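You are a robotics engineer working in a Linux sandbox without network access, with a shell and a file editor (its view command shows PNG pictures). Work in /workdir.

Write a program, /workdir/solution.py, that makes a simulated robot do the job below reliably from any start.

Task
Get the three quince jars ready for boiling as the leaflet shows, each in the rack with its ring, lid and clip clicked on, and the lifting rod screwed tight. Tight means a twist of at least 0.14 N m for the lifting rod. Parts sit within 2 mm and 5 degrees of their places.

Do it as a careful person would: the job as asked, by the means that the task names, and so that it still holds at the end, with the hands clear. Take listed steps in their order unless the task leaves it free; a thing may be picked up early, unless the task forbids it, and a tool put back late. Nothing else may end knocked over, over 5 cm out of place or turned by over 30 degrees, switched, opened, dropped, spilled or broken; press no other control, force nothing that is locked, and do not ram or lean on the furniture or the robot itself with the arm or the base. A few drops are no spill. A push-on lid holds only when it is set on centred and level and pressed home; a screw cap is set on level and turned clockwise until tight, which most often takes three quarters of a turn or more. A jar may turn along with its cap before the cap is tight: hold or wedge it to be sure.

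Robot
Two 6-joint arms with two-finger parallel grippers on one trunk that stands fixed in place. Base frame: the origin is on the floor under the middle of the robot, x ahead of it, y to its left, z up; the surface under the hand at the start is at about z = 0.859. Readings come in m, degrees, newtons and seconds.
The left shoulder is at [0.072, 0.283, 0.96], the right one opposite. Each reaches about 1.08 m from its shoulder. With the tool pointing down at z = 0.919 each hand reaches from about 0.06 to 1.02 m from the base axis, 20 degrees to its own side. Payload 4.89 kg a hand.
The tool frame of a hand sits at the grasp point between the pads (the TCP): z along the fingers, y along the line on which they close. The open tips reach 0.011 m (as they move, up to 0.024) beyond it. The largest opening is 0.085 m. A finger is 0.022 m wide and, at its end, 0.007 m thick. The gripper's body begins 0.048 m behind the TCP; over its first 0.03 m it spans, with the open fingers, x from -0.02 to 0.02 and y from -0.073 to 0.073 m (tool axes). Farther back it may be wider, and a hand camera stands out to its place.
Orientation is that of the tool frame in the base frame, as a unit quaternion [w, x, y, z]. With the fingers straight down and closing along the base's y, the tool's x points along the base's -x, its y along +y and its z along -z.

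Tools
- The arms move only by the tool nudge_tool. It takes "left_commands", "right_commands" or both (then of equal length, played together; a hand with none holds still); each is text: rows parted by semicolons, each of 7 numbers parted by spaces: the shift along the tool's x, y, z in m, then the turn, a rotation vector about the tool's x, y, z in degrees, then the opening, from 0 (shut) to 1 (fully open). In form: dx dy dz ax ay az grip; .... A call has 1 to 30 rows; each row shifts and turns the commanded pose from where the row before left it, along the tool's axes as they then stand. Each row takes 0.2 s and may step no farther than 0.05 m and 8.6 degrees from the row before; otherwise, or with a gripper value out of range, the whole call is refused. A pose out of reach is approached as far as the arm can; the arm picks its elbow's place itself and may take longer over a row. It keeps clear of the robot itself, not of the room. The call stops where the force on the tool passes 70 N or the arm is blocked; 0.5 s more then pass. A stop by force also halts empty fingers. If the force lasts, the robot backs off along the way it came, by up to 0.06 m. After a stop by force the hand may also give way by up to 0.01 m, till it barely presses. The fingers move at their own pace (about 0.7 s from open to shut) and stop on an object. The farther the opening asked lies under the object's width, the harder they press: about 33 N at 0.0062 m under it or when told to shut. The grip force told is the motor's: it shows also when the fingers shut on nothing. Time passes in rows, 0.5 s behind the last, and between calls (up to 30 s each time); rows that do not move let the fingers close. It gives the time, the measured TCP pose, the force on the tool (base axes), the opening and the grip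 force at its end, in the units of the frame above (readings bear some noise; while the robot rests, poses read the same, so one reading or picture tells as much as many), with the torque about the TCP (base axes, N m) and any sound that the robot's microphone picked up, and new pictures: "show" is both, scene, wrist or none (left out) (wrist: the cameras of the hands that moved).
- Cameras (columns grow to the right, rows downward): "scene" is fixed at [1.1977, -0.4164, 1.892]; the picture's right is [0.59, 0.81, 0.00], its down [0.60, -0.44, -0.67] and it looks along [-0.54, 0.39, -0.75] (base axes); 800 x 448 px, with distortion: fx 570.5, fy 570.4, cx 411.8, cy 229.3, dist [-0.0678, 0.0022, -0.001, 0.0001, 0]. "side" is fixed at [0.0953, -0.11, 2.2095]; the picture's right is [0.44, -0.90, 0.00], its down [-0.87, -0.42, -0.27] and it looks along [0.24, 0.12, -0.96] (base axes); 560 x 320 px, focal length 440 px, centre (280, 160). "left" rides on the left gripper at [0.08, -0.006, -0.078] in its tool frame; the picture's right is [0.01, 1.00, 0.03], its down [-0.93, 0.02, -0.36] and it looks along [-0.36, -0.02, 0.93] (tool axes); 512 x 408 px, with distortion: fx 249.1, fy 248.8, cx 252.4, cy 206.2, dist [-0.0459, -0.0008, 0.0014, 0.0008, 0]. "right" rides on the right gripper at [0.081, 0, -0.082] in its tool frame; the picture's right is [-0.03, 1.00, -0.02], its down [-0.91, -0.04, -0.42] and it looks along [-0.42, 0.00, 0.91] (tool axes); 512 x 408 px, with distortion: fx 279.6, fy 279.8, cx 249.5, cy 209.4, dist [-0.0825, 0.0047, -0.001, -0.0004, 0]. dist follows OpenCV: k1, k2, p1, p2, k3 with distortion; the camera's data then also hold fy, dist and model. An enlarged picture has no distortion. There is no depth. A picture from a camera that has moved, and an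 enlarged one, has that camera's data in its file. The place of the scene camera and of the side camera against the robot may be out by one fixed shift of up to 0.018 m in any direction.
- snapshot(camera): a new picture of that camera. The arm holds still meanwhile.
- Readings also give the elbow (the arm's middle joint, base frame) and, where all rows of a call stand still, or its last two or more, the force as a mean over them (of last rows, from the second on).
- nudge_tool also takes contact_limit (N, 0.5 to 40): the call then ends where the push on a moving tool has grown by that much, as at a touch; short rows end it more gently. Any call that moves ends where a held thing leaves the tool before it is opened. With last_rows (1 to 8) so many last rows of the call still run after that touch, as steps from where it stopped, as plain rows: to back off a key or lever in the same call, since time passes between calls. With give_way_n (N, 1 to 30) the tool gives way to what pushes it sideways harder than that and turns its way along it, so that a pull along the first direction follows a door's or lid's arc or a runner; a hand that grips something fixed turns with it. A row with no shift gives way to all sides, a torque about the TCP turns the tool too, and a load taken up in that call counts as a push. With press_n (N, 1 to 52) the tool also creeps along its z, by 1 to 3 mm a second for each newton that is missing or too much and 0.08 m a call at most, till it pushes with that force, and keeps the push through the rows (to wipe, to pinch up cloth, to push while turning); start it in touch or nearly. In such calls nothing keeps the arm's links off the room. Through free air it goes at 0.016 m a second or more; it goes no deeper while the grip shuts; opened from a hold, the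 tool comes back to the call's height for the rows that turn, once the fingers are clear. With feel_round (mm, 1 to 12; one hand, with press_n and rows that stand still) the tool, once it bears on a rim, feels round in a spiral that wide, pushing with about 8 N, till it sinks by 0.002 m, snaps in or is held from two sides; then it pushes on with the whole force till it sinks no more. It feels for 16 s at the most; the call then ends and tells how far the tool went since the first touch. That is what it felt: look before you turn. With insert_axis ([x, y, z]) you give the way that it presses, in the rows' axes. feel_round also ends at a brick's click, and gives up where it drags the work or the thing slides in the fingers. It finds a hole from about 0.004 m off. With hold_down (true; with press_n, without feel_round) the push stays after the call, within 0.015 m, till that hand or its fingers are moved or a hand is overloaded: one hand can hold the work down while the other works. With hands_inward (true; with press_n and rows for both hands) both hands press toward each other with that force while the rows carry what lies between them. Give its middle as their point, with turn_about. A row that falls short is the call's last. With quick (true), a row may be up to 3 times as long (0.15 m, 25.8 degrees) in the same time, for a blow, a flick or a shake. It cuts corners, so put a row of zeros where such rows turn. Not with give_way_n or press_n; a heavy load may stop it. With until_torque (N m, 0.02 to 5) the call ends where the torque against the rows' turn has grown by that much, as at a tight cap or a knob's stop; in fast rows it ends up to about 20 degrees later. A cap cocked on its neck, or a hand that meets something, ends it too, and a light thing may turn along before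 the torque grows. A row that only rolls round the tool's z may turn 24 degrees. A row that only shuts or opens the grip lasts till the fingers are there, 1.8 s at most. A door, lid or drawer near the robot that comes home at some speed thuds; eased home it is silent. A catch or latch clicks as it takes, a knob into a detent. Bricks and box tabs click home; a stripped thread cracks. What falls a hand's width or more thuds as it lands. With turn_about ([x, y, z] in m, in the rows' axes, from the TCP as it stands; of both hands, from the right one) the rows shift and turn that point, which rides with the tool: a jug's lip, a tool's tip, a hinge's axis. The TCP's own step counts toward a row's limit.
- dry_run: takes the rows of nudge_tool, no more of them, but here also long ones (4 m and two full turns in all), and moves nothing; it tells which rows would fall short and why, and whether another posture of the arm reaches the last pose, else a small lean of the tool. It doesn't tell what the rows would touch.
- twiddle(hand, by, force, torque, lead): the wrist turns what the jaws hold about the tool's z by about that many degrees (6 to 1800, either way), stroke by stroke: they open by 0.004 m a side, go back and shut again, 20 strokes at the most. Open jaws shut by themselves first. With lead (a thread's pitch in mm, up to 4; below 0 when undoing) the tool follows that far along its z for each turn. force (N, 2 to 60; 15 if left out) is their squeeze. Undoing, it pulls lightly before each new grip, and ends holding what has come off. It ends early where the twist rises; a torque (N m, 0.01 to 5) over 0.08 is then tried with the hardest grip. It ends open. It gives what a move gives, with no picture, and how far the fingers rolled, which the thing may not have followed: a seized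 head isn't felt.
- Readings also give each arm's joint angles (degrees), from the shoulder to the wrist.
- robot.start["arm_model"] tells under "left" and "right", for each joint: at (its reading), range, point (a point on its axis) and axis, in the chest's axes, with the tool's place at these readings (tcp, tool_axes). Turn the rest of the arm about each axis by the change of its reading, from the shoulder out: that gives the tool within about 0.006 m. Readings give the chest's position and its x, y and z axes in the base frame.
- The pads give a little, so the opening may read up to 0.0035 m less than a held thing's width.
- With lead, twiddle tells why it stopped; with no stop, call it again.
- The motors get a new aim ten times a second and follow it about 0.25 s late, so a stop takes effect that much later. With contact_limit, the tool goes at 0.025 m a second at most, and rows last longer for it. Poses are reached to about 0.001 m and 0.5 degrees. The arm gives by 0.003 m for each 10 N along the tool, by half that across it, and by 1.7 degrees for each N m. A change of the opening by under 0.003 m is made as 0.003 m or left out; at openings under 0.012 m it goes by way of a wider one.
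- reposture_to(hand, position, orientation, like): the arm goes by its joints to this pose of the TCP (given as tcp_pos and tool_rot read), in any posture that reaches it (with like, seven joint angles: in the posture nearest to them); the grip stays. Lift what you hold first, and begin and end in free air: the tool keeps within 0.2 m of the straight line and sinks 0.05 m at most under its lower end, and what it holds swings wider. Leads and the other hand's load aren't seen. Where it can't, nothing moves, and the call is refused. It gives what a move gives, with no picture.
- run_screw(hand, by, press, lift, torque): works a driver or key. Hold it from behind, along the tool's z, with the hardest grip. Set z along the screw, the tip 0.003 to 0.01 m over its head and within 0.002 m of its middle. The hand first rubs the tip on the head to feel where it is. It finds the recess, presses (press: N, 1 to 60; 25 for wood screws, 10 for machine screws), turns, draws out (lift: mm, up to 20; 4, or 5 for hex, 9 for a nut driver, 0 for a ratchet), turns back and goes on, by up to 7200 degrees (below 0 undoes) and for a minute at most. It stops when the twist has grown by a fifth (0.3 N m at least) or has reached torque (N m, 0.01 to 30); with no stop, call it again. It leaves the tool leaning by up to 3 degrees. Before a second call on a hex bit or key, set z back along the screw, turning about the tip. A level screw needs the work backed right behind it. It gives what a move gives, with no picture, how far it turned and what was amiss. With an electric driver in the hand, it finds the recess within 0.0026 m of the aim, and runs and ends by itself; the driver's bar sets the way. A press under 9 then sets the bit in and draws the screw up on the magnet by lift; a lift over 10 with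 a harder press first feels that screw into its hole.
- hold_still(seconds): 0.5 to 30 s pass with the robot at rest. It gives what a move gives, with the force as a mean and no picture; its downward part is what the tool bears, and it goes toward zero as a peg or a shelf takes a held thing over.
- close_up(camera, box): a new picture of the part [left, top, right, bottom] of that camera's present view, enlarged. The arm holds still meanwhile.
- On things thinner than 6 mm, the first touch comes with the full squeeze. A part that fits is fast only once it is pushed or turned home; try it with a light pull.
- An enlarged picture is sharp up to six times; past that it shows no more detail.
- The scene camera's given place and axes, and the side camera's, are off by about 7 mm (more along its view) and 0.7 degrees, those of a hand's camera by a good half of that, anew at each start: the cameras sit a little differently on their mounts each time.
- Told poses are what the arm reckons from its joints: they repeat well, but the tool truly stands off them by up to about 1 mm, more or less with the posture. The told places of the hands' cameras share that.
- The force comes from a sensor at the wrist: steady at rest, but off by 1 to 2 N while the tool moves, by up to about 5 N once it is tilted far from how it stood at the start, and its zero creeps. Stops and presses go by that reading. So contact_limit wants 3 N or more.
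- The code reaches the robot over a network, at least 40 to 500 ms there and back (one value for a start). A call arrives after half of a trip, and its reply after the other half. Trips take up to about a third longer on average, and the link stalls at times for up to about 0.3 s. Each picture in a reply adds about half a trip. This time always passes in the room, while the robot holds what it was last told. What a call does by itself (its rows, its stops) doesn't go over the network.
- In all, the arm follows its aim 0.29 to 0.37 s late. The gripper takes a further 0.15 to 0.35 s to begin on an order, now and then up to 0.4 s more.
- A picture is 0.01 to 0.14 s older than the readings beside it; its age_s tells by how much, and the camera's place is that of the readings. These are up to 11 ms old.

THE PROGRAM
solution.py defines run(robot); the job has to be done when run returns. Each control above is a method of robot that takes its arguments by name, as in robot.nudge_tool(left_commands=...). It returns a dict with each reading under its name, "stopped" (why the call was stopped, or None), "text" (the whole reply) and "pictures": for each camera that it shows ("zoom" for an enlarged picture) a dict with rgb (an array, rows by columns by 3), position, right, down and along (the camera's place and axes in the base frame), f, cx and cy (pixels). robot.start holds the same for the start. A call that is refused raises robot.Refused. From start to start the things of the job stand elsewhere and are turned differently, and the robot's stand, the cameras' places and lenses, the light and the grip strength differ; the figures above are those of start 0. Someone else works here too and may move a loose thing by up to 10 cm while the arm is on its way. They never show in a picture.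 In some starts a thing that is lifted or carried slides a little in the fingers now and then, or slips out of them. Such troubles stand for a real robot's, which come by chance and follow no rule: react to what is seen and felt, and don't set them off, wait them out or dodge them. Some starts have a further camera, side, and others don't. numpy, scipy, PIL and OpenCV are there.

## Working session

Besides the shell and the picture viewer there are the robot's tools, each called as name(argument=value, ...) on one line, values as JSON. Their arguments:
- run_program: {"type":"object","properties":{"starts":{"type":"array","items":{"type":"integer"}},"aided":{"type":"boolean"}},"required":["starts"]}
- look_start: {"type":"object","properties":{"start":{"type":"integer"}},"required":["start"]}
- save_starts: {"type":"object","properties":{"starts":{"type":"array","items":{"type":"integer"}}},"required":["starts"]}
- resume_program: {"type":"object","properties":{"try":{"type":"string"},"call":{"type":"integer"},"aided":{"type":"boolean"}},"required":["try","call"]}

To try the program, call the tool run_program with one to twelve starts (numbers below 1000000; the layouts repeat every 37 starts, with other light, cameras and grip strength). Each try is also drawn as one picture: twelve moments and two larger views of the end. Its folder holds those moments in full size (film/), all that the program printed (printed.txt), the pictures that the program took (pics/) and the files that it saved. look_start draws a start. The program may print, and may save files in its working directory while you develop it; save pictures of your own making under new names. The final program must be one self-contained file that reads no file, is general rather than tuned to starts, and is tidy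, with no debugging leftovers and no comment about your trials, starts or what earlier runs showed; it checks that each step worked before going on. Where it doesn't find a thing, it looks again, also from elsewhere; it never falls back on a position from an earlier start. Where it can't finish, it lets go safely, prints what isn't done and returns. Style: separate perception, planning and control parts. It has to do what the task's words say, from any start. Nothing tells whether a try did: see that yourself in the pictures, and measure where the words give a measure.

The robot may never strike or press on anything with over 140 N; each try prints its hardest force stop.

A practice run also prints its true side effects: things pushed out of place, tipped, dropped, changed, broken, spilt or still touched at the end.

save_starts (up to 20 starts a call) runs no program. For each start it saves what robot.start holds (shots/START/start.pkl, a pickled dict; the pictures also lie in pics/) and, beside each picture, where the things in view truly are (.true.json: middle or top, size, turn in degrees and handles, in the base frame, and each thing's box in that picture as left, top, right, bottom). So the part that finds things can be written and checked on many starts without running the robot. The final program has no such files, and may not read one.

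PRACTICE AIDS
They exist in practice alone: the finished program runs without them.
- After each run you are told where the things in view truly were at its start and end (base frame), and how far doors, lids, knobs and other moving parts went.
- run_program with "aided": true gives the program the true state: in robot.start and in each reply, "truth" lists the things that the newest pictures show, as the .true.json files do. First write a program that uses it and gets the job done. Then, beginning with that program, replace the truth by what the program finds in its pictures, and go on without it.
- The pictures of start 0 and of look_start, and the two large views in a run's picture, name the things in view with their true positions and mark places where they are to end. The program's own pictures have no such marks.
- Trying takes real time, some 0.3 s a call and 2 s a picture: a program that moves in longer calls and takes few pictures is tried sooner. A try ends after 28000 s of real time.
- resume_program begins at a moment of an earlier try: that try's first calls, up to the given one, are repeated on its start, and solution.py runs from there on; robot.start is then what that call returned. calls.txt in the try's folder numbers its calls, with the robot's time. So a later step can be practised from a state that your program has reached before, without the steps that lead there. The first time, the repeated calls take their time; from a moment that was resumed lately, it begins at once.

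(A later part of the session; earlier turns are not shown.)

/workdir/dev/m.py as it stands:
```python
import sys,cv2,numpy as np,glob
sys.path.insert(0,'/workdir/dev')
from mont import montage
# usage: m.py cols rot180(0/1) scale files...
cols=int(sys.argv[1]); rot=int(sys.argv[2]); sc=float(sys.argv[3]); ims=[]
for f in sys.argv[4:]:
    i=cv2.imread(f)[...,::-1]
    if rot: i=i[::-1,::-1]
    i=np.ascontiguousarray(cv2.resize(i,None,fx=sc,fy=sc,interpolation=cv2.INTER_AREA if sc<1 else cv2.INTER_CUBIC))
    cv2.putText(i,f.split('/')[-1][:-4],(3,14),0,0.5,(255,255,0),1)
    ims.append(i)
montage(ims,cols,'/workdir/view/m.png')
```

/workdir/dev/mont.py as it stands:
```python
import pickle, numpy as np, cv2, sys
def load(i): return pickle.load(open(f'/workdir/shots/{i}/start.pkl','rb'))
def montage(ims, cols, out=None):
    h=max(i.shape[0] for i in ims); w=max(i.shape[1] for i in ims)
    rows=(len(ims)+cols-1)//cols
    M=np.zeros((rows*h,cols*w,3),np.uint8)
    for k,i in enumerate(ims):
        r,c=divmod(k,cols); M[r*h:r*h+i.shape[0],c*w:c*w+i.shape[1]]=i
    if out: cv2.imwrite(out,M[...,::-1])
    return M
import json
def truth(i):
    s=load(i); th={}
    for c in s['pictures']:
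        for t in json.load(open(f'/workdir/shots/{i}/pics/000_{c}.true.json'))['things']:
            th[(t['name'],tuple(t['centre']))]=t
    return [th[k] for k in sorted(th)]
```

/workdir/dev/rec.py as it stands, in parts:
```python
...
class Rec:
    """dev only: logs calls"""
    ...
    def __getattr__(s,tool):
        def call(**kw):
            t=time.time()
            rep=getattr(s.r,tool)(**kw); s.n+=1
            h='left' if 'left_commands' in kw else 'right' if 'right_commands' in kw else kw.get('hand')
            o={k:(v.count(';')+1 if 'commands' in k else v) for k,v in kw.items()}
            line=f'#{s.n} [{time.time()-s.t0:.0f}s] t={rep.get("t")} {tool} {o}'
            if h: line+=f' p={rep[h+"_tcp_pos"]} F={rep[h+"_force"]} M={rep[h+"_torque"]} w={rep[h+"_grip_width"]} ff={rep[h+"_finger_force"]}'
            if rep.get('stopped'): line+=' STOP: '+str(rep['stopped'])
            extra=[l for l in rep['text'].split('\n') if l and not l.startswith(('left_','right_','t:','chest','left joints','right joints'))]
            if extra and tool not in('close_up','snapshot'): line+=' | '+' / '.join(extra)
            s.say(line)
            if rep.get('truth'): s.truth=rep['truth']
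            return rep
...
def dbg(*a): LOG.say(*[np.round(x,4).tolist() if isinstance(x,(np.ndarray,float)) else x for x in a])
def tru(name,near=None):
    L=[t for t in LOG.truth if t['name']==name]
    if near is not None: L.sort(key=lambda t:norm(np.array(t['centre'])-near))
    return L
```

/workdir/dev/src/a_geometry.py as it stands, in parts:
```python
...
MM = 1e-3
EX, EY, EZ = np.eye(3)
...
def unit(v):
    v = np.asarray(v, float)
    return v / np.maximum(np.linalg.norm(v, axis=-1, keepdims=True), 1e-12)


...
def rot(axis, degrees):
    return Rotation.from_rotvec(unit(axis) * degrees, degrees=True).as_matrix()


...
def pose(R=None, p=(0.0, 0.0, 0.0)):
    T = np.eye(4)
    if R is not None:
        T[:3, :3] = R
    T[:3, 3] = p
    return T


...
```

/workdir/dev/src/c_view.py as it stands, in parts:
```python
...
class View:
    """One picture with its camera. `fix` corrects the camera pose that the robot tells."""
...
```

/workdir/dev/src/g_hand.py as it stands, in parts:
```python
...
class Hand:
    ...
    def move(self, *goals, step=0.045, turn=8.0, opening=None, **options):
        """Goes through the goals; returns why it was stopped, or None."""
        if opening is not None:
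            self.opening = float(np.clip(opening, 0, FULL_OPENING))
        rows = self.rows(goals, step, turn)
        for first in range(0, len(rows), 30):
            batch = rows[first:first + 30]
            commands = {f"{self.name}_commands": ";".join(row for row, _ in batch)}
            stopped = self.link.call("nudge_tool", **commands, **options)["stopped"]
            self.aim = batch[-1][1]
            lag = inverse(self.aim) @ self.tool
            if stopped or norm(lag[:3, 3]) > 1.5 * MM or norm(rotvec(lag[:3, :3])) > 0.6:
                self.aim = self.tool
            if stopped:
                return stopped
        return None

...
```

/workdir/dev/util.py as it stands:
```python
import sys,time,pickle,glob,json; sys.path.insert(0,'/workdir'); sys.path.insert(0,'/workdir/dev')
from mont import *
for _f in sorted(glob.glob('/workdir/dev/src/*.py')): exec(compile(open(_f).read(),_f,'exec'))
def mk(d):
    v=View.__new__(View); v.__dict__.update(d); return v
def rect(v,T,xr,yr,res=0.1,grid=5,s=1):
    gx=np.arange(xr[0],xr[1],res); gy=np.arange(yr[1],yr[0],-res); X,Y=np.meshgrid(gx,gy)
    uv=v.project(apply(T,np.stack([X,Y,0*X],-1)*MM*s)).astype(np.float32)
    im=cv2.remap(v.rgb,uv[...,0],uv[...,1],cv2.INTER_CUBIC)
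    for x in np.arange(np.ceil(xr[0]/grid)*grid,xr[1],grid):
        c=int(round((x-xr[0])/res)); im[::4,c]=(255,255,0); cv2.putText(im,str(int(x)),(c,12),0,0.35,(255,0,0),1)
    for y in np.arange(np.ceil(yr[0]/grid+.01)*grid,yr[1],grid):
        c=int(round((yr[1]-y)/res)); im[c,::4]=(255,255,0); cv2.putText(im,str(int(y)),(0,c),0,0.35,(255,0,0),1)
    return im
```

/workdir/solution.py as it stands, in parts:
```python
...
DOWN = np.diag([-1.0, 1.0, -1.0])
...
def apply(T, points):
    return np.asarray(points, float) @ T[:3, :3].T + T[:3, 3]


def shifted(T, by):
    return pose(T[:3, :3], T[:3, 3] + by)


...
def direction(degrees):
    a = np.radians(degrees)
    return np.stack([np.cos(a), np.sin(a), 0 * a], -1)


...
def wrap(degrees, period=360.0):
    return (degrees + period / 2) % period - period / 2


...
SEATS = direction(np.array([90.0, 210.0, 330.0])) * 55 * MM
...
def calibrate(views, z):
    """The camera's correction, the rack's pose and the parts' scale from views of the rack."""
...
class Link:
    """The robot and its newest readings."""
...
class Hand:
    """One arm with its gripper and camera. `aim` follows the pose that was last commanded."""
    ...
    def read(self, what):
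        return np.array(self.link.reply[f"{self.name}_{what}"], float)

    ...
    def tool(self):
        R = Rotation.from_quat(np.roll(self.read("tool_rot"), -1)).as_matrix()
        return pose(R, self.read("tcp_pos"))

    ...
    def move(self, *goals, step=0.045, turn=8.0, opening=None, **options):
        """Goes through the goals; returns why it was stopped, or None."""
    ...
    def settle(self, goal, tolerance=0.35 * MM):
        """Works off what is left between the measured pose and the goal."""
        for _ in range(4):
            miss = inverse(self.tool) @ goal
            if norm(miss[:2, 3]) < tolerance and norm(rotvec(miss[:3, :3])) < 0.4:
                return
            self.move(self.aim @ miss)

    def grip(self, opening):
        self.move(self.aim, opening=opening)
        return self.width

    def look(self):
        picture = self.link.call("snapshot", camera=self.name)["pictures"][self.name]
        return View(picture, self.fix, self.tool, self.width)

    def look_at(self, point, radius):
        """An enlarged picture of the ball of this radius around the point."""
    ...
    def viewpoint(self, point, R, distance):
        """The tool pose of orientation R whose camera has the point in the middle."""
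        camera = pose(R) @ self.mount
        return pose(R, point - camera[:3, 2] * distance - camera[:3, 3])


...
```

View /workdir/view/m.png

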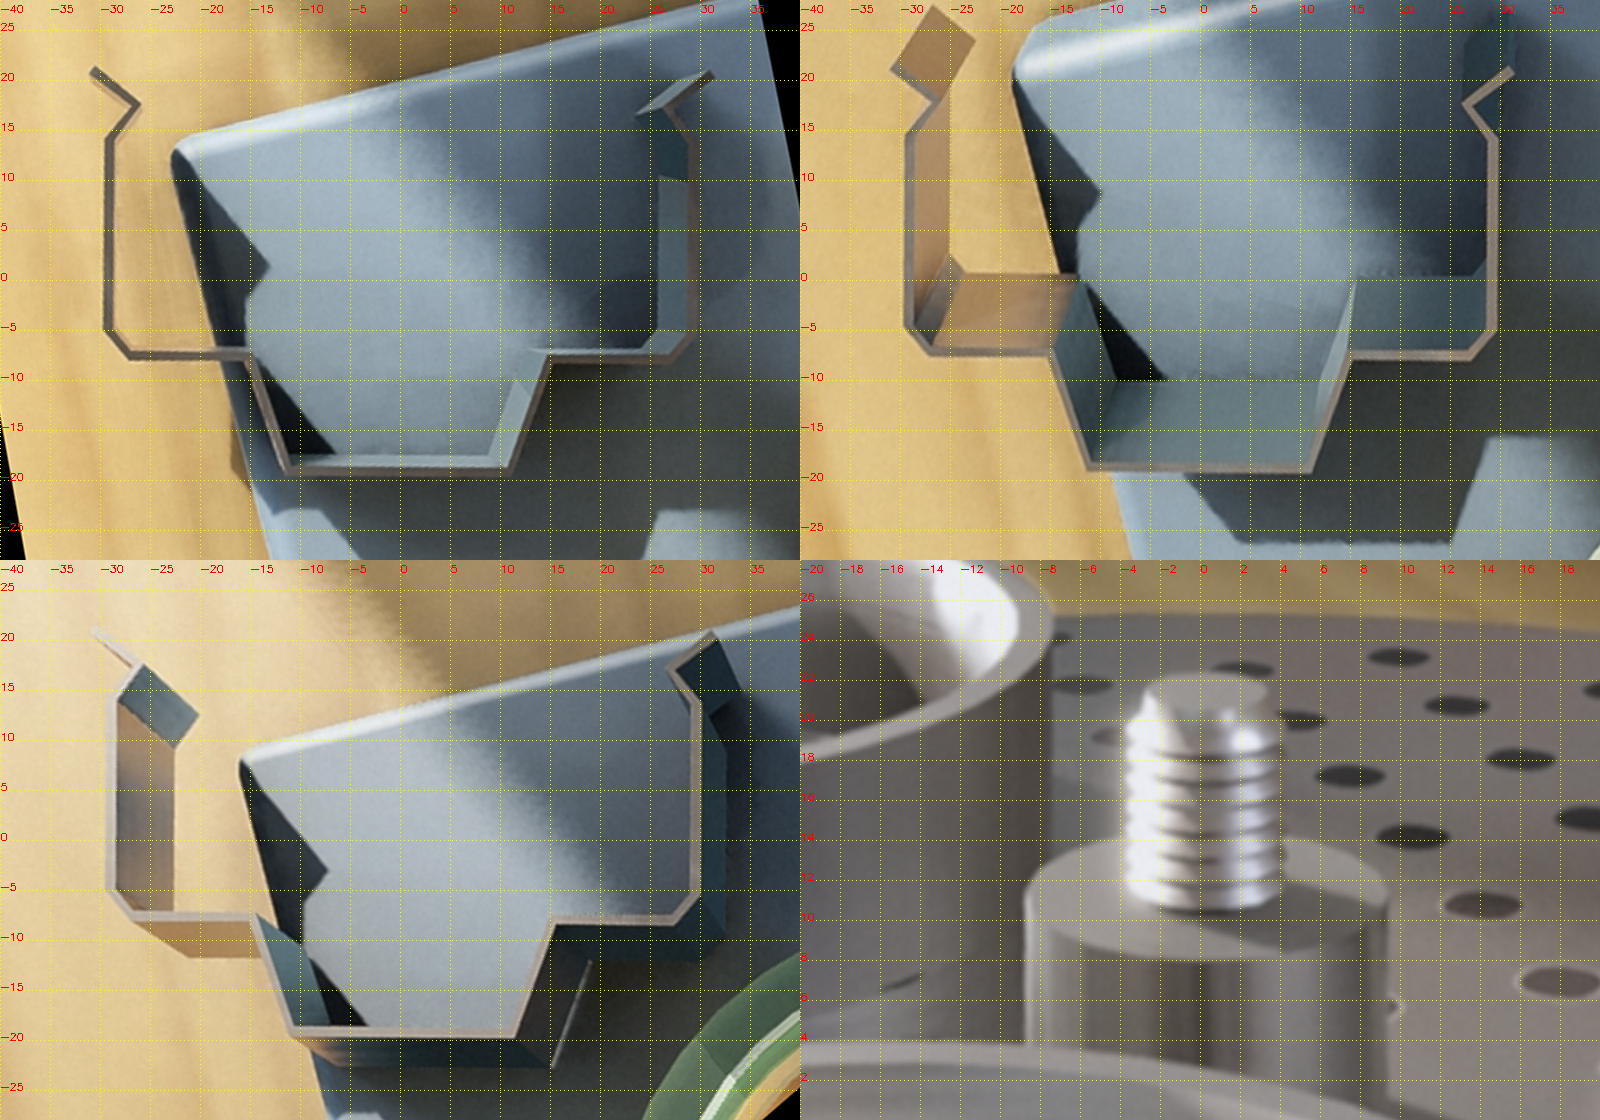

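```bash
cd /workdir; cat > dev/t3.py <<'E'
from util import *
d=pickle.load(open('/workdir/runs/005_start15/data.pkl','rb')); s=d['s']; S={k:[mk(x) for x in v] for k,v in d['shots'].items()}
table=d['rack'][0][2,3]-8*MM*s
ims=[]
v=S['grip'][0]; T=v.other[0]@pose(np.column_stack([EX,-EZ,EY])); ims.append(rect(v,T,(-70,120),(-30,230),0.4,10))
for k in (1,3):
    v=S['grip'][k]; T=v.other[0]@pose(np.column_stack([EY,-EZ,-EX])); ims.append(rect(v,T,(-95,95),(-30,230),0.4,10))
def old(n):
    p=json.load(open(f'/workdir/runs/003_start0/pics/{n}.json')); p['rgb']=cv2.imread(f'/workdir/runs/003_start0/pics/{n}.png')[...,::-1]; return View(p)
def vert(v,c):
    h=unit((c-v.eye)*[1,1,0]); return pose(np.column_stack([np.cross(h,EZ),EZ,-h]),c)
s0=.179/.184
v=old('030_zoom'); ims.append(rect(v,vert(v,np.array([0.539,0.372,0.8705])),(-35,35),(-12,84),0.15,5,s0))
v=old('025_zoom'); ims.append(rect(v,pose(rot(EZ,-115-90),[0.46,0.303,0.876]),(-50,50),(-85,85),0.27,5,s0))
v=S['ring'][0]; ims.append(rect(v,pose(rot(EZ,5-90),[0.564,-0.104,0.8915]),(-32,32),(-42,42),0.135,5,s))
montage(ims,3,'view/m.png')
E
python3 dev/t3.py
```

```text
(no output)
```

View /workdir/view/m.png

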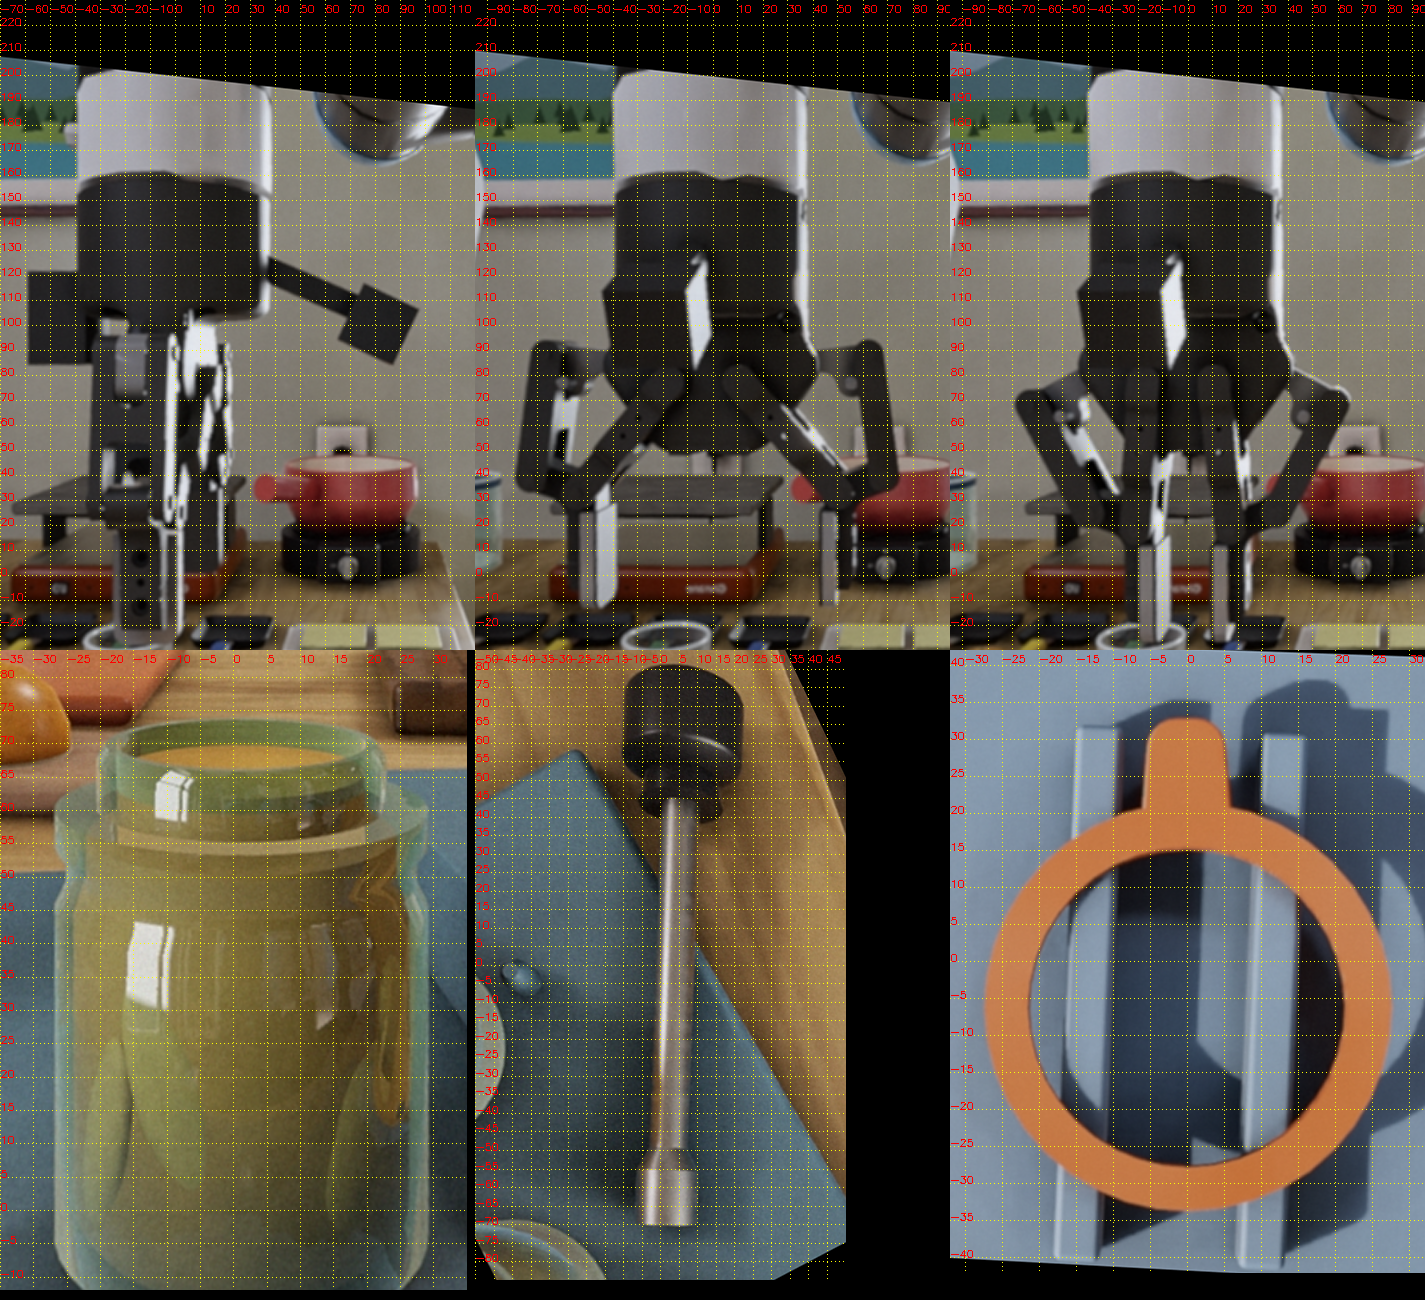

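```bash
cd /workdir
cat > dev/exp2.py <<'E'
def tipz(w): return 0.011+np.sqrt(.05749**2-(w/2-.0055)**2)-.044
def cal(H,c):
    V=[]
    for yaw,pitch,roll,d in ((0,0,0,.33),(0,12,20,.27),(0,12,-20,.27),(85,0,0,.28),(0,-15,0,.3),(-85,0,0,.28)):
        H.move(H.viewpoint(c,rot(EZ,yaw)@rot(EX,roll)@rot(EY,pitch)@DOWN,d)); V.append(H.look_at(c,.1))
    H.fix,H.rack,s=calibrate(V,c[2]); dbg('cal',H.fix[:3,3],H.rack[:3,3],s); return s
def run(robot):
    robot=Rec(robot); link=Link(robot); L=Hand(link,'left'); R=Hand(link,'right')
    T0=list(LOG.truth); get=lambda n:[t for t in T0 if t['name']==n]
    c=np.array(get('bottling rack')[0]['centre'])-[0,0,.007]
    pl,pr=pose(DOWN,[.45,.45,1.15]),pose(DOWN,[.45,-.35,1.15])
    L.move(pl); s=cal(R,c); R.move(pr); s=(s+cal(L,c))/2; L.move(pl)
    P=lambda t:np.array(t['centre'])
    zs=c[2]+.2
    def fresh(H,name,p):
        H.look(); return tru(name,p)[0]
    def over(H,p,yaw,z=None):
        z=z or zs
        H.move(pose(H.aim[:3,:3],[*H.aim[:2,3],z]),pose(rot(EZ,yaw)@DOWN,[*p[:2],z]))
    def put(H,p,yaw,w,z,limit=4):
        over(H,p,yaw,z); g=pose(rot(EZ,yaw)@DOWN,p); H.move(shifted(g,EZ*.035)); H.look(); H.move(shifted(g,EZ*.018)); H.settle(shifted(g,EZ*.018))
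        H.move(shifted(H.aim,-EZ*.022),step=.002,contact_limit=limit); dbg('  z err',(H.tool[:3,3]-p)*1000); H.look()
    for k,j in enumerate(sorted(get('bottling jar'),key=lambda t:t['centre'][0])):
        p=P(j); over(L,p,0); p=P(fresh(L,'bottling jar',p)); L.grip(.054*s+.012)
        g=pose(DOWN,p+EZ*((-36.5+40)*MM*s+tipz(.054*s))); L.move(shifted(g,EZ*.04)); L.move(g,contact_limit=5); L.grip(0); L.move(shifted(g,EZ*.1)); L.look()
        put(L,apply(L.rack,SEATS[k]*s)+EZ*(40*MM*s+tipz(.054*s)),0,.054*s,c[2]+.24); L.grip(.054*s+.01); L.move(shifted(L.aim,EZ*.1)); L.look(); dbg(tru('bottling jar',L.aim[:3,3])[0],apply(L.rack,SEATS[k]*s))
    over(L,pl[:3,3],0)
    for k,j in enumerate(get('rubber ring')):
        p=P(j); over(R,p,0); j=fresh(R,'rubber ring',p); p=P(j)-direction(j['yaw'])*6*MM*s; yaw=wrap(j['yaw'],180); R.grip(.054*s+.01)
        g=pose(rot(EZ,yaw)@DOWN,p+EZ*(-3.5*MM+tipz(.054*s))); R.move(shifted(g,EZ*.015)); R.settle(shifted(g,EZ*.015)); R.move(shifted(R.aim,-EZ*.015),contact_limit=5)
        R.look_at(p,.045); R.grip(.054*s-(.001,.002,.004)[k]); R.look_at(p,.045); R.move(shifted(g,EZ*.1)); R.look_at(p+EZ*.1,.045); R.look(); dbg(tru('rubber ring',R.aim[:3,3])[0])
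        put(R,apply(R.rack,SEATS[k]*s)+EZ*(64*MM*s-3.5*MM+tipz(.054*s)),0,0,c[2]+.15); R.grip(.054*s+.01); R.move(shifted(R.aim,EZ*.07)); R.look(); dbg(tru('rubber ring',R.aim[:3,3])[0])
    for k,j in enumerate(get('glass lid')):
        p=P(j); over(R,p,0); j=fresh(R,'glass lid',p); p=P(j); R.grip(.054*s+.01)
        g=pose(DOWN,p+EZ*(-4*MM+tipz(.054*s))); R.move(shifted(g,EZ*.02)); R.settle(shifted(g,EZ*.02)); R.move(shifted(R.aim,-EZ*.02),contact_limit=5)
        R.grip(0); R.move(shifted(g,EZ*.1)); R.look_at(p+EZ*.1,.04)
        put(R,apply(R.rack,SEATS[k]*s)+EZ*(72.5*MM*s-4*MM+tipz(.054*s)),0,0,c[2]+.15); R.grip(.054*s+.01); R.move(shifted(R.aim,EZ*.07)); R.look(); dbg(tru('glass lid',R.aim[:3,3])[0])
    over(R,pr[:3,3],0)
    j=[t for t in get('spring clip') if t['tilt']==0][0]; p=P(j); yaw=wrap(j['yaw'],180)+180-360*(wrap(j['yaw'],180)>0)
    dbg(j,yaw)
    pickle.dump(dict(s=s,fix=(L.fix,R.fix),rack=(L.rack,R.rack),T0=T0),open('data.pkl','wb'))
E
sed -i "s/'left joints','right joints'/'left joints','right joints','stops so far','stopped in'/" dev/rec.py
cat dev/src/{a_,b_,c_,g_}*.py dev/rec.py dev/exp2.py > solution.py
```

```text
(no output)
```

run_program(starts=[29], aided=true)

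```text
start 29: the program ran to its end; ended at 313 s after 233 calls; force stops 0; side effects: none; picture: runs/006_start29/film.png
truly, at the start (base frame, m): bottling rack middle [0.489, 0.015, 0.884], turned -102.0 degrees; bottling jar middle [0.382, 0.333, 0.917], turned -135.0 degrees; rubber ring middle [0.556, -0.182, 0.891], turned -15.0 degrees; glass lid middle [0.442, -0.129, 0.888], turned -173.0 degrees; bottling jar middle [0.631, 0.404, 0.917], turned -143.0 degrees; rubber ring middle [0.542, -0.27, 0.891], turned -10.0 degrees; glass lid middle [0.35, -0.257, 0.888], turned 76.0 degrees; bottling jar middle [0.597, 0.253, 0.917], turned 58.0 degrees; rubber ring middle [0.53, -0.35, 0.891], turned -180.0 degrees; glass lid middle [0.413, -0.362, 0.888], turned -69.0 degrees; spring clip middle [0.584, 0.342, 0.887], turned -46.0 degrees; spring clip middle [0.415, 0.233, 0.887], turned 13.0 degrees; spring clip middle [0.512, 0.221, 0.903], turned 74.0 degrees; lifting rod middle [0.503, 0.405, 0.893], turned 14.0 degrees; bottling rack left board middle [0.518, 0.303, 0.89], turned -106.0 degrees; hazelnut cup middle [0.659, -0.467, 0.907], turned -122.0 degrees
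truly, at the end (base frame, m): bottling rack middle [0.489, 0.015, 0.884], turned -102.0 degrees; bottling jar middle [0.542, 0.004, 0.913], turned -135.0 degrees; rubber ring middle [0.556, -0.183, 0.891], turned -16.0 degrees; glass lid middle [0.541, 0.003, 0.948], turned -173.0 degrees; bottling jar middle [0.452, -0.025, 0.913], turned -143.0 degrees; rubber ring middle [0.542, -0.269, 0.891], turned -10.0 degrees; glass lid middle [0.473, 0.067, 0.948], turned 76.0 degrees; bottling jar middle [0.472, 0.068, 0.913], turned 59.0 degrees; rubber ring middle [0.53, -0.352, 0.891], turned 179.0 degrees; glass lid middle [0.452, -0.026, 0.948], turned -69.0 degrees; spring clip middle [0.584, 0.342, 0.887], turned -46.0 degrees; spring clip middle [0.415, 0.233, 0.887], turned 13.0 degrees; spring clip middle [0.512, 0.221, 0.903], turned 74.0 degrees; lifting rod middle [0.503, 0.405, 0.893], turned 14.0 degrees; bottling rack right board middle [0.482, -0.256, 0.879], turned -101.0 degrees; bottling rack left board middle [0.518, 0.303, 0.89], turned -106.0 degrees
```

```bash
cd /workdir; D=$(ls -d runs/*_start29|tail -1); echo $D; grep -E "STOP|\||^[^#]|contact_limit" $D/log.txt | sed "s/'size.*'yaw'//; s/nudge_tool//; s/_commands//" | cut -c1-260
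```

```text
runs/006_start29
cal [0.0043, -0.0023, 0.0029] [0.4885, 0.0151, 0.8777] 0.9714
cal [-0.0009, 0.0065, 0.0047] [0.4882, 0.0144, 0.878] 0.9973
#32 [50s] t=54.2  {'left': 1, 'contact_limit': 5} p=[0.3821, 0.3326, 0.9403] F=[0.3, -0.1, 0.5] M=[0.01, 0.06, -0.01] w=0.0653 ff=0.1
#44 [76s] t=72.3  {'left': 12, 'contact_limit': 4} p=[0.5417, 0.0039, 0.9366] F=[0.2, -0.3, -1.1] M=[0.01, -0.03, 0.01] w=0.0528 ff=32.6 STOP: stopped in row 12 (left hand): the force on the tool changed by as much as was asked; the commanded pose now lies on 
  z err [0.4676, 0.3935, -1.2707]
{'name': 'bottling jar', 'centre': [0.542, 0.004, 0.913], : -135.0, 'tilt': 0, 'foot_top_z': [0.877, 0.949]} [0.5412, 0.0035, 0.878]
#53 [88s] t=84.1  {'left': 1, 'contact_limit': 5} p=[0.5965, 0.254, 0.9409] F=[0.5, 0.4, -0.1] M=[-0.09, 0.05, 0.0] w=0.066 ff=0.0
#62 [110s] t=97.0  {'left': 12, 'contact_limit': 4} p=[0.4713, 0.0665, 0.9466] F=[-0.1, 0.2, -1.6] M=[-0.05, -0.01, -0.01] w=0.0531 ff=32.3 STOP: stopped in row 7 (left hand): the force on the tool changed by as much as was asked; the commanded pose now lies o
  z err [0.1771, 0.7251, 8.9482]
{'name': 'bottling jar', 'centre': [0.471, 0.069, 0.913], : 59.0, 'tilt': 0, 'foot_top_z': [0.877, 0.949]} [0.4711, 0.0658, 0.8778]
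#71 [122s] t=109.6  {'left': 1, 'contact_limit': 5} p=[0.631, 0.404, 0.9413] F=[0.5, 0.4, 0.3] M=[-0.07, 0.05, -0.01] w=0.0663 ff=0.0
#81 [144s] t=125.8  {'left': 12, 'contact_limit': 4} p=[0.4526, -0.0259, 0.9374] F=[-0.3, 0.8, -0.6] M=[-0.14, -0.05, -0.03] w=0.0531 ff=32.6 STOP: stopped in row 12 (left hand): the force on the tool changed by as much as was asked; the commanded pose now lie
  z err [0.3486, 0.1756, -0.5571]
{'name': 'bottling jar', 'centre': [0.452, -0.025, 0.913], : -143.0, 'tilt': 0, 'foot_top_z': [0.877, 0.949]} [0.4523, -0.0261, 0.8781]
#95 [161s] t=145.9  {'right': 1, 'contact_limit': 5} p=[0.5502, -0.1807, 0.9077] F=[-0.8, -0.3, 0.3] M=[0.04, -0.12, 0.03] w=0.0634 ff=0.1
{'name': 'rubber ring', 'centre': [0.556, -0.183, 0.946], : -15.0, 'tilt': 1, 'foot_top_z': [0.944, 0.948]}
#102 [172s] t=152.1  {'right': 6} p=[0.5412, 0.0041, 1.0264] F=[-0.6, 0.0, 0.0] M=[0.02, -0.11, 0.01] w=0.0525 ff=0.1 | heard: thud
#107 [178s] t=158.7  {'right': 12, 'contact_limit': 4} p=[0.5413, 0.0041, 0.9591] F=[-0.3, 0.0, 1.2] M=[-0.02, -0.05, 0.03] w=0.0525 ff=0.3 STOP: stopped in row 12 (right hand): the force on the tool changed by as much as was asked; the commanded pose now lies
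  z err [-0.1362, 0.4205, 1.3745]
{'name': 'rubber ring', 'centre': [0.556, -0.183, 0.891], : -16.0, 'tilt': 0, 'foot_top_z': [0.89, 0.892]}
#120 [192s] t=173.4  {'right': 1, 'contact_limit': 5} p=[0.5366, -0.2683, 0.9073] F=[-0.4, -0.7, 0.1] M=[0.09, -0.04, 0.01] w=0.0634 ff=0.0
{'name': 'rubber ring', 'centre': [0.542, -0.269, 0.891], : -10.0, 'tilt': 0, 'foot_top_z': [0.89, 0.892]}
#135 [210s] t=190.1  {'right': 12, 'contact_limit': 4} p=[0.4718, 0.067, 0.9607] F=[0.1, -0.2, 0.6] M=[0.05, -0.04, 0.02] w=0.0512 ff=0.1 STOP: stopped in row 11 (right hand): the force on the tool changed by as much as was asked; the commanded pose now lies o
  z err [-0.1556, 0.3516, 3.2957]
{'name': 'rubber ring', 'centre': [0.556, -0.183, 0.891], : -16.0, 'tilt': 0, 'foot_top_z': [0.89, 0.892]}
#148 [226s] t=205.8  {'right': 1, 'contact_limit': 5} p=[0.5357, -0.3504, 0.9073] F=[-0.1, 0.2, -0.1] M=[-0.03, -0.02, 0.02] w=0.0634 ff=0.0
{'name': 'rubber ring', 'centre': [0.53, -0.352, 0.891], : 179.0, 'tilt': 0, 'foot_top_z': [0.89, 0.892]}
#163 [246s] t=222.9  {'right': 12, 'contact_limit': 4} p=[0.4528, -0.025, 0.9609] F=[-0.1, -0.2, 0.7] M=[0.04, -0.02, 0.05] w=0.0495 ff=0.1 STOP: stopped in row 10 (right hand): the force on the tool changed by as much as was asked; the commanded pose now lies
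  z err [0.6374, 0.0074, 3.0734]
{'name': 'rubber ring', 'centre': [0.556, -0.183, 0.891], : -16.0, 'tilt': 0, 'foot_top_z': [0.89, 0.892]}
#173 [257s] t=234.1  {'right': 1, 'contact_limit': 5} p=[0.4419, -0.1291, 0.9046] F=[-0.3, -0.3, 0.4] M=[0.04, -0.03, 0.03] w=0.0637 ff=0.2
#181 [275s] t=245.9  {'right': 12, 'contact_limit': 4} p=[0.5414, 0.0036, 0.9646] F=[0.0, -0.5, 0.7] M=[0.07, -0.04, 0.02] w=0.0535 ff=32.3 STOP: stopped in row 12 (right hand): the force on the tool changed by as much as was asked; the commanded pose now lies
  z err [-0.0362, -0.0795, -0.9923]
{'name': 'glass lid', 'centre': [0.541, 0.003, 0.948], : -173.0, 'tilt': 0, 'foot_top_z': [0.941, 0.955]}
#194 [288s] t=261.2  {'right': 1, 'contact_limit': 5} p=[0.3497, -0.2583, 0.9046] F=[-0.3, -0.1, 0.8] M=[0.01, -0.04, 0.05] w=0.0637 ff=0.2
#203 [308s] t=275.0  {'right': 12, 'contact_limit': 4} p=[0.4719, 0.0672, 0.9645] F=[-0.3, 0.3, 0.7] M=[-0.06, -0.03, 0.02] w=0.0545 ff=32.8 STOP: stopped in row 12 (right hand): the force on the tool changed by as much as was asked; the commanded pose now lie
  z err [-0.0556, 0.5516, -0.7711]
{'name': 'glass lid', 'centre': [0.473, 0.067, 0.948], : 76.0, 'tilt': 0, 'foot_top_z': [0.941, 0.955]}
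#216 [321s] t=290.6  {'right': 1, 'contact_limit': 5} p=[0.4125, -0.3621, 0.9046] F=[-0.2, -0.1, 0.5] M=[-0.03, -0.02, 0.01] w=0.0634 ff=0.1
#228 [343s] t=307.2  {'right': 12, 'contact_limit': 4} p=[0.4519, -0.0255, 0.9645] F=[0.2, -0.2, 1.1] M=[0.03, 0.01, 0.03] w=0.0541 ff=33.0 STOP: stopped in row 12 (right hand): the force on the tool changed by as much as was asked; the commanded pose now lies
  z err [-0.2626, -0.4926, -1.1934]
{'name': 'glass lid', 'centre': [0.452, -0.026, 0.948], : -69.0, 'tilt': 0, 'foot_top_z': [0.941, 0.955]}
{'name': 'spring clip', 'centre': [0.512, 0.221, 0.903], : 74.0, 'tilt': 0, 'foot_top_z': [0.883, 0.923]} -106.0
```

```bash
cd /workdir; D=runs/006_start29; grep -E "^#(9[5-9]|10[0-2]|12[0-6]|14[89]|15[0-4]) " $D/log.txt | grep nudge| cut -c1-220; grep -m1 "^#44" $D/log.txt | cut -c150-; ls $D/pics/*zoom.png | tr '\n' ' ' | sed "s#$D/pics/##g"; python3 dev/m.py 3 1 0.9 $(ls $D/pics/*zoom.png | sed -n '13,22p')
```

```text
#95 [161s] t=145.9 nudge_tool {'right_commands': 1, 'contact_limit': 5} p=[0.5502, -0.1807, 0.9077] F=[-0.8, -0.3, 0.3] M=[0.04, -0.12, 0.03] w=0.0634 ff=0.1
#97 [164s] t=147.5 nudge_tool {'right_commands': 1} p=[0.5502, -0.1807, 0.9078] F=[-0.7, -0.2, 0.4] M=[0.02, -0.11, 0.03] w=0.0525 ff=0.4
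#99 [168s] t=149.3 nudge_tool {'right_commands': 3} p=[0.5499, -0.1808, 1.0083] F=[-0.1, -0.4, 0.3] M=[0.03, -0.02, 0.02] w=0.0525 ff=1.0
#102 [172s] t=152.1 nudge_tool {'right_commands': 6} p=[0.5412, 0.0041, 1.0264] F=[-0.6, 0.0, 0.0] M=[0.02, -0.11, 0.01] w=0.0525 ff=0.1 | heard: thud
#120 [192s] t=173.4 nudge_tool {'right_commands': 1, 'contact_limit': 5} p=[0.5366, -0.2683, 0.9073] F=[-0.4, -0.7, 0.1] M=[0.09, -0.04, 0.01] w=0.0634 ff=0.0
#122 [194s] t=175.0 nudge_tool {'right_commands': 1} p=[0.5366, -0.2683, 0.9075] F=[-0.3, -0.7, 0.0] M=[0.09, -0.04, 0.02] w=0.0515 ff=0.5
#124 [198s] t=176.8 nudge_tool {'right_commands': 3} p=[0.536, -0.2684, 1.0084] F=[-0.1, -0.5, -0.3] M=[0.06, -0.02, 0.0] w=0.0512 ff=0.0
#148 [226s] t=205.8 nudge_tool {'right_commands': 1, 'contact_limit': 5} p=[0.5357, -0.3504, 0.9073] F=[-0.1, 0.2, -0.1] M=[-0.03, -0.02, 0.02] w=0.0634 ff=0.0
#150 [230s] t=208.2 nudge_tool {'right_commands': 1} p=[0.5357, -0.3504, 0.9074] F=[-0.1, 0.0, -0.1] M=[0.0, -0.01, 0.02] w=0.0495 ff=0.7
#152 [234s] t=210.0 nudge_tool {'right_commands': 3} p=[0.5354, -0.3501, 1.0086] F=[0.0, 0.1, 0.2] M=[-0.01, 0.01, -0.01] w=0.0492 ff=0.1
f=32.6 STOP: stopped in row 12 (left hand): the force on the tool changed by as much as was asked; the commanded pose now lies on the row's line, as far along as the tool got
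004_zoom.png 006_zoom.png 008_zoom.png 011_zoom.png 013_zoom.png 016_zoom.png 020_zoom.png 022_zoom.png 024_zoom.png 027_zoom.png 029_zoom.png 032_zoom.png 117_zoom.png 119_zoom.png 122_zoom.png 146_zoom.png 148_zoom.png 150_zoom.png 177_zoom.png 179_zoom.png 181_zoom.png 206_zoom.png 229_zoom.png 253_zoom.png 
```

View /workdir/view/m.png

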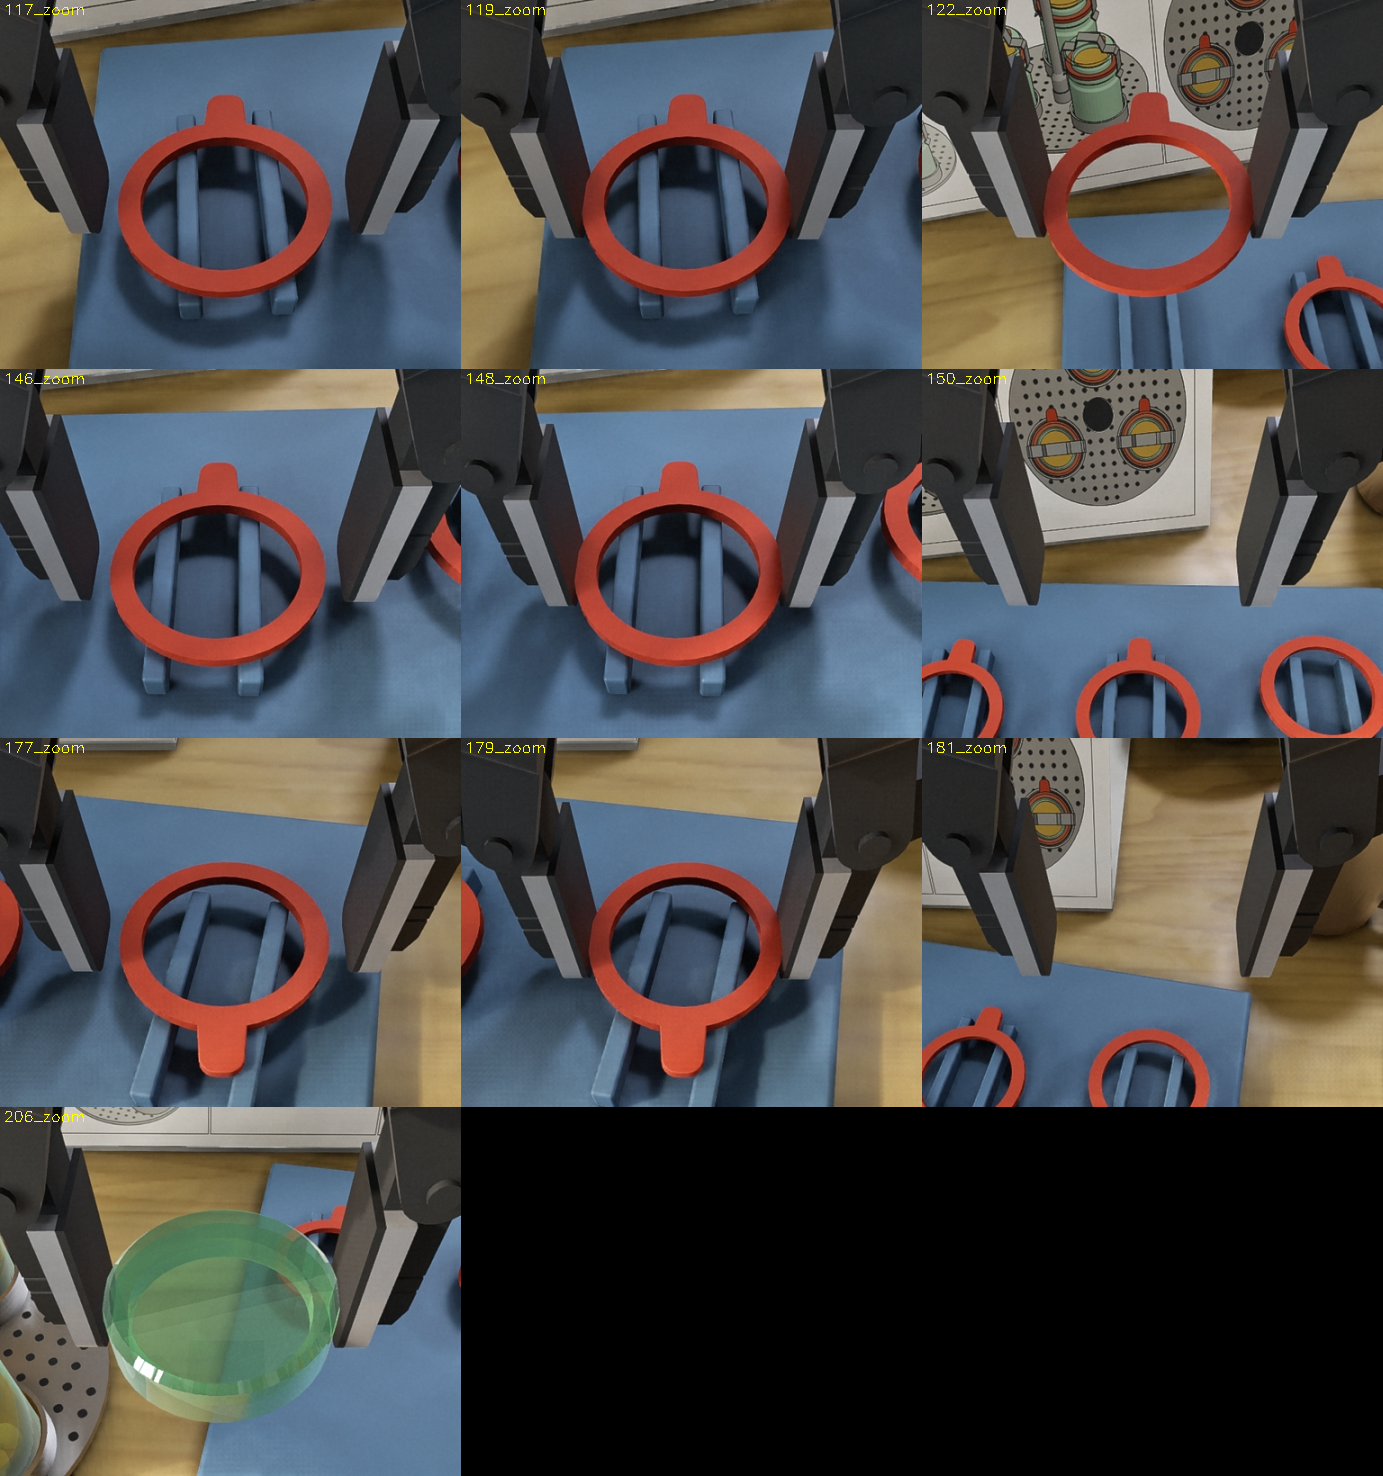

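```bash
cd /workdir; cat > dev/exp3.py <<'E'
def tipz(w): return 0.011+np.sqrt(.05749**2-(w/2-.0055)**2)-.044
def run(robot):
    print(list(robot.start.keys())[-5:])
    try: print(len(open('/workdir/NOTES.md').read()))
    except Exception as e: print(e)
    robot=Rec(robot); link=Link(robot); L=Hand(link,'left'); R=Hand(link,'right'); s=.989
    P=lambda t:np.array(t['centre'])
    def st(tag,p):
        R.look_at(p,.045); R.look(); t=tru('rubber ring',p)[0]; dbg(tag,t['centre'],t['yaw'],t['tilt'],'tcp',R.tool[:3,3],R.width,R.read('finger_force'))
    for mode,p in (('across6',[0.556,-0.182,0.891]),('across10',[0.556,-0.182,0.891]),('across2',[0.556,-0.182,0.891]),('tab',[0.542,-0.27,0.891]),('wall',[0.53,-0.35,0.891])):
        p=np.array(p); R.move(pose(DOWN,p+EZ*.08)); R.look(); j=tru('rubber ring',p)[0]; d=direction(j['yaw']); p=P(j)-d*6*MM*s; Rt=rot(EZ,wrap(j['yaw'],180))@DOWN
        if mode.startswith('across'): w=.054*s-int(mode[6:])*MM; w0=.064; q=p+EZ*(-6*MM+tipz(w))
        if mode=='tab': w=0; w0=.02; q=p+d*.040+EZ*(-1.2*MM+tipz(.011))
        if mode=='wall': w=0; w0=.018; q=p+Rt[:,1]*.0222+EZ*(-1.2*MM+tipz(.011))
        g=pose(Rt,q); R.grip(w0); R.move(shifted(g,EZ*.015)); R.settle(shifted(g,EZ*.015)); R.move(shifted(R.aim,-EZ*.015),step=.003,contact_limit=4)
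        R.grip(w); st(mode+' shut',p); R.move(shifted(R.aim,EZ*.02),step=.005); st(' up',p+EZ*.02); robot.hold_still(seconds=6); st(' later',p+EZ*.02)
        a=R.aim; R.move(shifted(a,[0,.045,.01]),a); st(' shaken',p+EZ*.02)
        R.move(shifted(R.aim,-EZ*.02),step=.003,contact_limit=4); R.grip(w0); R.move(shifted(R.aim,EZ*.05))
E
cat dev/src/{a_,b_,c_,g_}*.py dev/rec.py dev/exp3.py > solution.py; grep -n "^#8[4-9]" runs/006_start29/log.txt | cut -c1-120
```

```text
91:#84 [147s] t=129.1 nudge_tool {'left_commands': 3} p=[0.4517, -0.0264, 1.0375] F=[0.1, 0.6, 0.1] M=[-0.12, -0.01, -0.
92:#85 [148s] t=None snapshot {'camera': 'left'}
94:#86 [150s] t=132.7 nudge_tool {'left_commands': 12} p=[0.4487, 0.4493, 1.0797] F=[0.7, -0.8, -0.5] M=[0.1, 0.09, -0.0
95:#87 [153s] t=135.8 nudge_tool {'right_commands': 7} p=[0.5559, -0.1823, 1.0769] F=[-0.7, -0.3, 0.4] M=[0.04, -0.12, 0
96:#88 [153s] t=None snapshot {'camera': 'right'}
97:#89 [155s] t=138.5 nudge_tool {'right_commands': 1} p=[0.5557, -0.1821, 1.077] F=[-0.7, 0.2, 0.2] M=[-0.01, -0.12, 0.
```

resume_program(try="006_start29", call=87, aided=true)

```text
start 29: the program ran to its end; ended at 277 s after 111 calls; force stops 0; side effects: none; picture: runs/007_start29/film.png
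truly, at the start (base frame, m): bottling rack middle [0.489, 0.015, 0.884], turned -102.0 degrees; bottling jar middle [0.382, 0.333, 0.917], turned -135.0 degrees; rubber ring middle [0.556, -0.182, 0.891], turned -15.0 degrees; glass lid middle [0.442, -0.129, 0.888], turned -173.0 degrees; bottling jar middle [0.631, 0.404, 0.917], turned -143.0 degrees; rubber ring middle [0.542, -0.27, 0.891], turned -10.0 degrees; glass lid middle [0.35, -0.257, 0.888], turned 76.0 degrees; bottling jar middle [0.597, 0.253, 0.917], turned 58.0 degrees; rubber ring middle [0.53, -0.35, 0.891], turned -180.0 degrees; glass lid middle [0.413, -0.362, 0.888], turned -69.0 degrees; spring clip middle [0.584, 0.342, 0.887], turned -46.0 degrees; spring clip middle [0.415, 0.233, 0.887], turned 13.0 degrees; spring clip middle [0.512, 0.221, 0.903], turned 74.0 degrees; lifting rod middle [0.503, 0.405, 0.893], turned 14.0 degrees; bottling rack left board middle [0.518, 0.303, 0.89], turned -106.0 degrees; hazelnut cup middle [0.659, -0.467, 0.907], turned -122.0 degrees
truly, at the end (base frame, m): bottling rack middle [0.489, 0.015, 0.884], turned -102.0 degrees; bottling jar middle [0.542, 0.004, 0.913], turned -135.0 degrees; rubber ring middle [0.555, -0.181, 0.891], turned -13.0 degrees; glass lid middle [0.442, -0.129, 0.888], turned -173.0 degrees; bottling jar middle [0.452, -0.025, 0.913], turned -143.0 degrees; rubber ring middle [0.542, -0.27, 0.891], turned -10.0 degrees; glass lid middle [0.35, -0.257, 0.888], turned 76.0 degrees; bottling jar middle [0.471, 0.069, 0.913], turned 59.0 degrees; rubber ring middle [0.527, -0.349, 0.891], turned 175.0 degrees; glass lid middle [0.413, -0.362, 0.888], turned -69.0 degrees; spring clip middle [0.584, 0.342, 0.887], turned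 -46.0 degrees; spring clip middle [0.415, 0.233, 0.887], turned 13.0 degrees; spring clip middle [0.512, 0.221, 0.903], turned 74.0 degrees; lifting rod middle [0.503, 0.405, 0.893], turned 14.0 degrees; bottling rack right board middle [0.482, -0.256, 0.879], turned -101.0 degrees; hazelnut cup middle [0.659, -0.467, 0.907], turned -122.0 degrees
['chest position', 'chest axes', 'truth', 'pictures', 'arm_model']
1920
```

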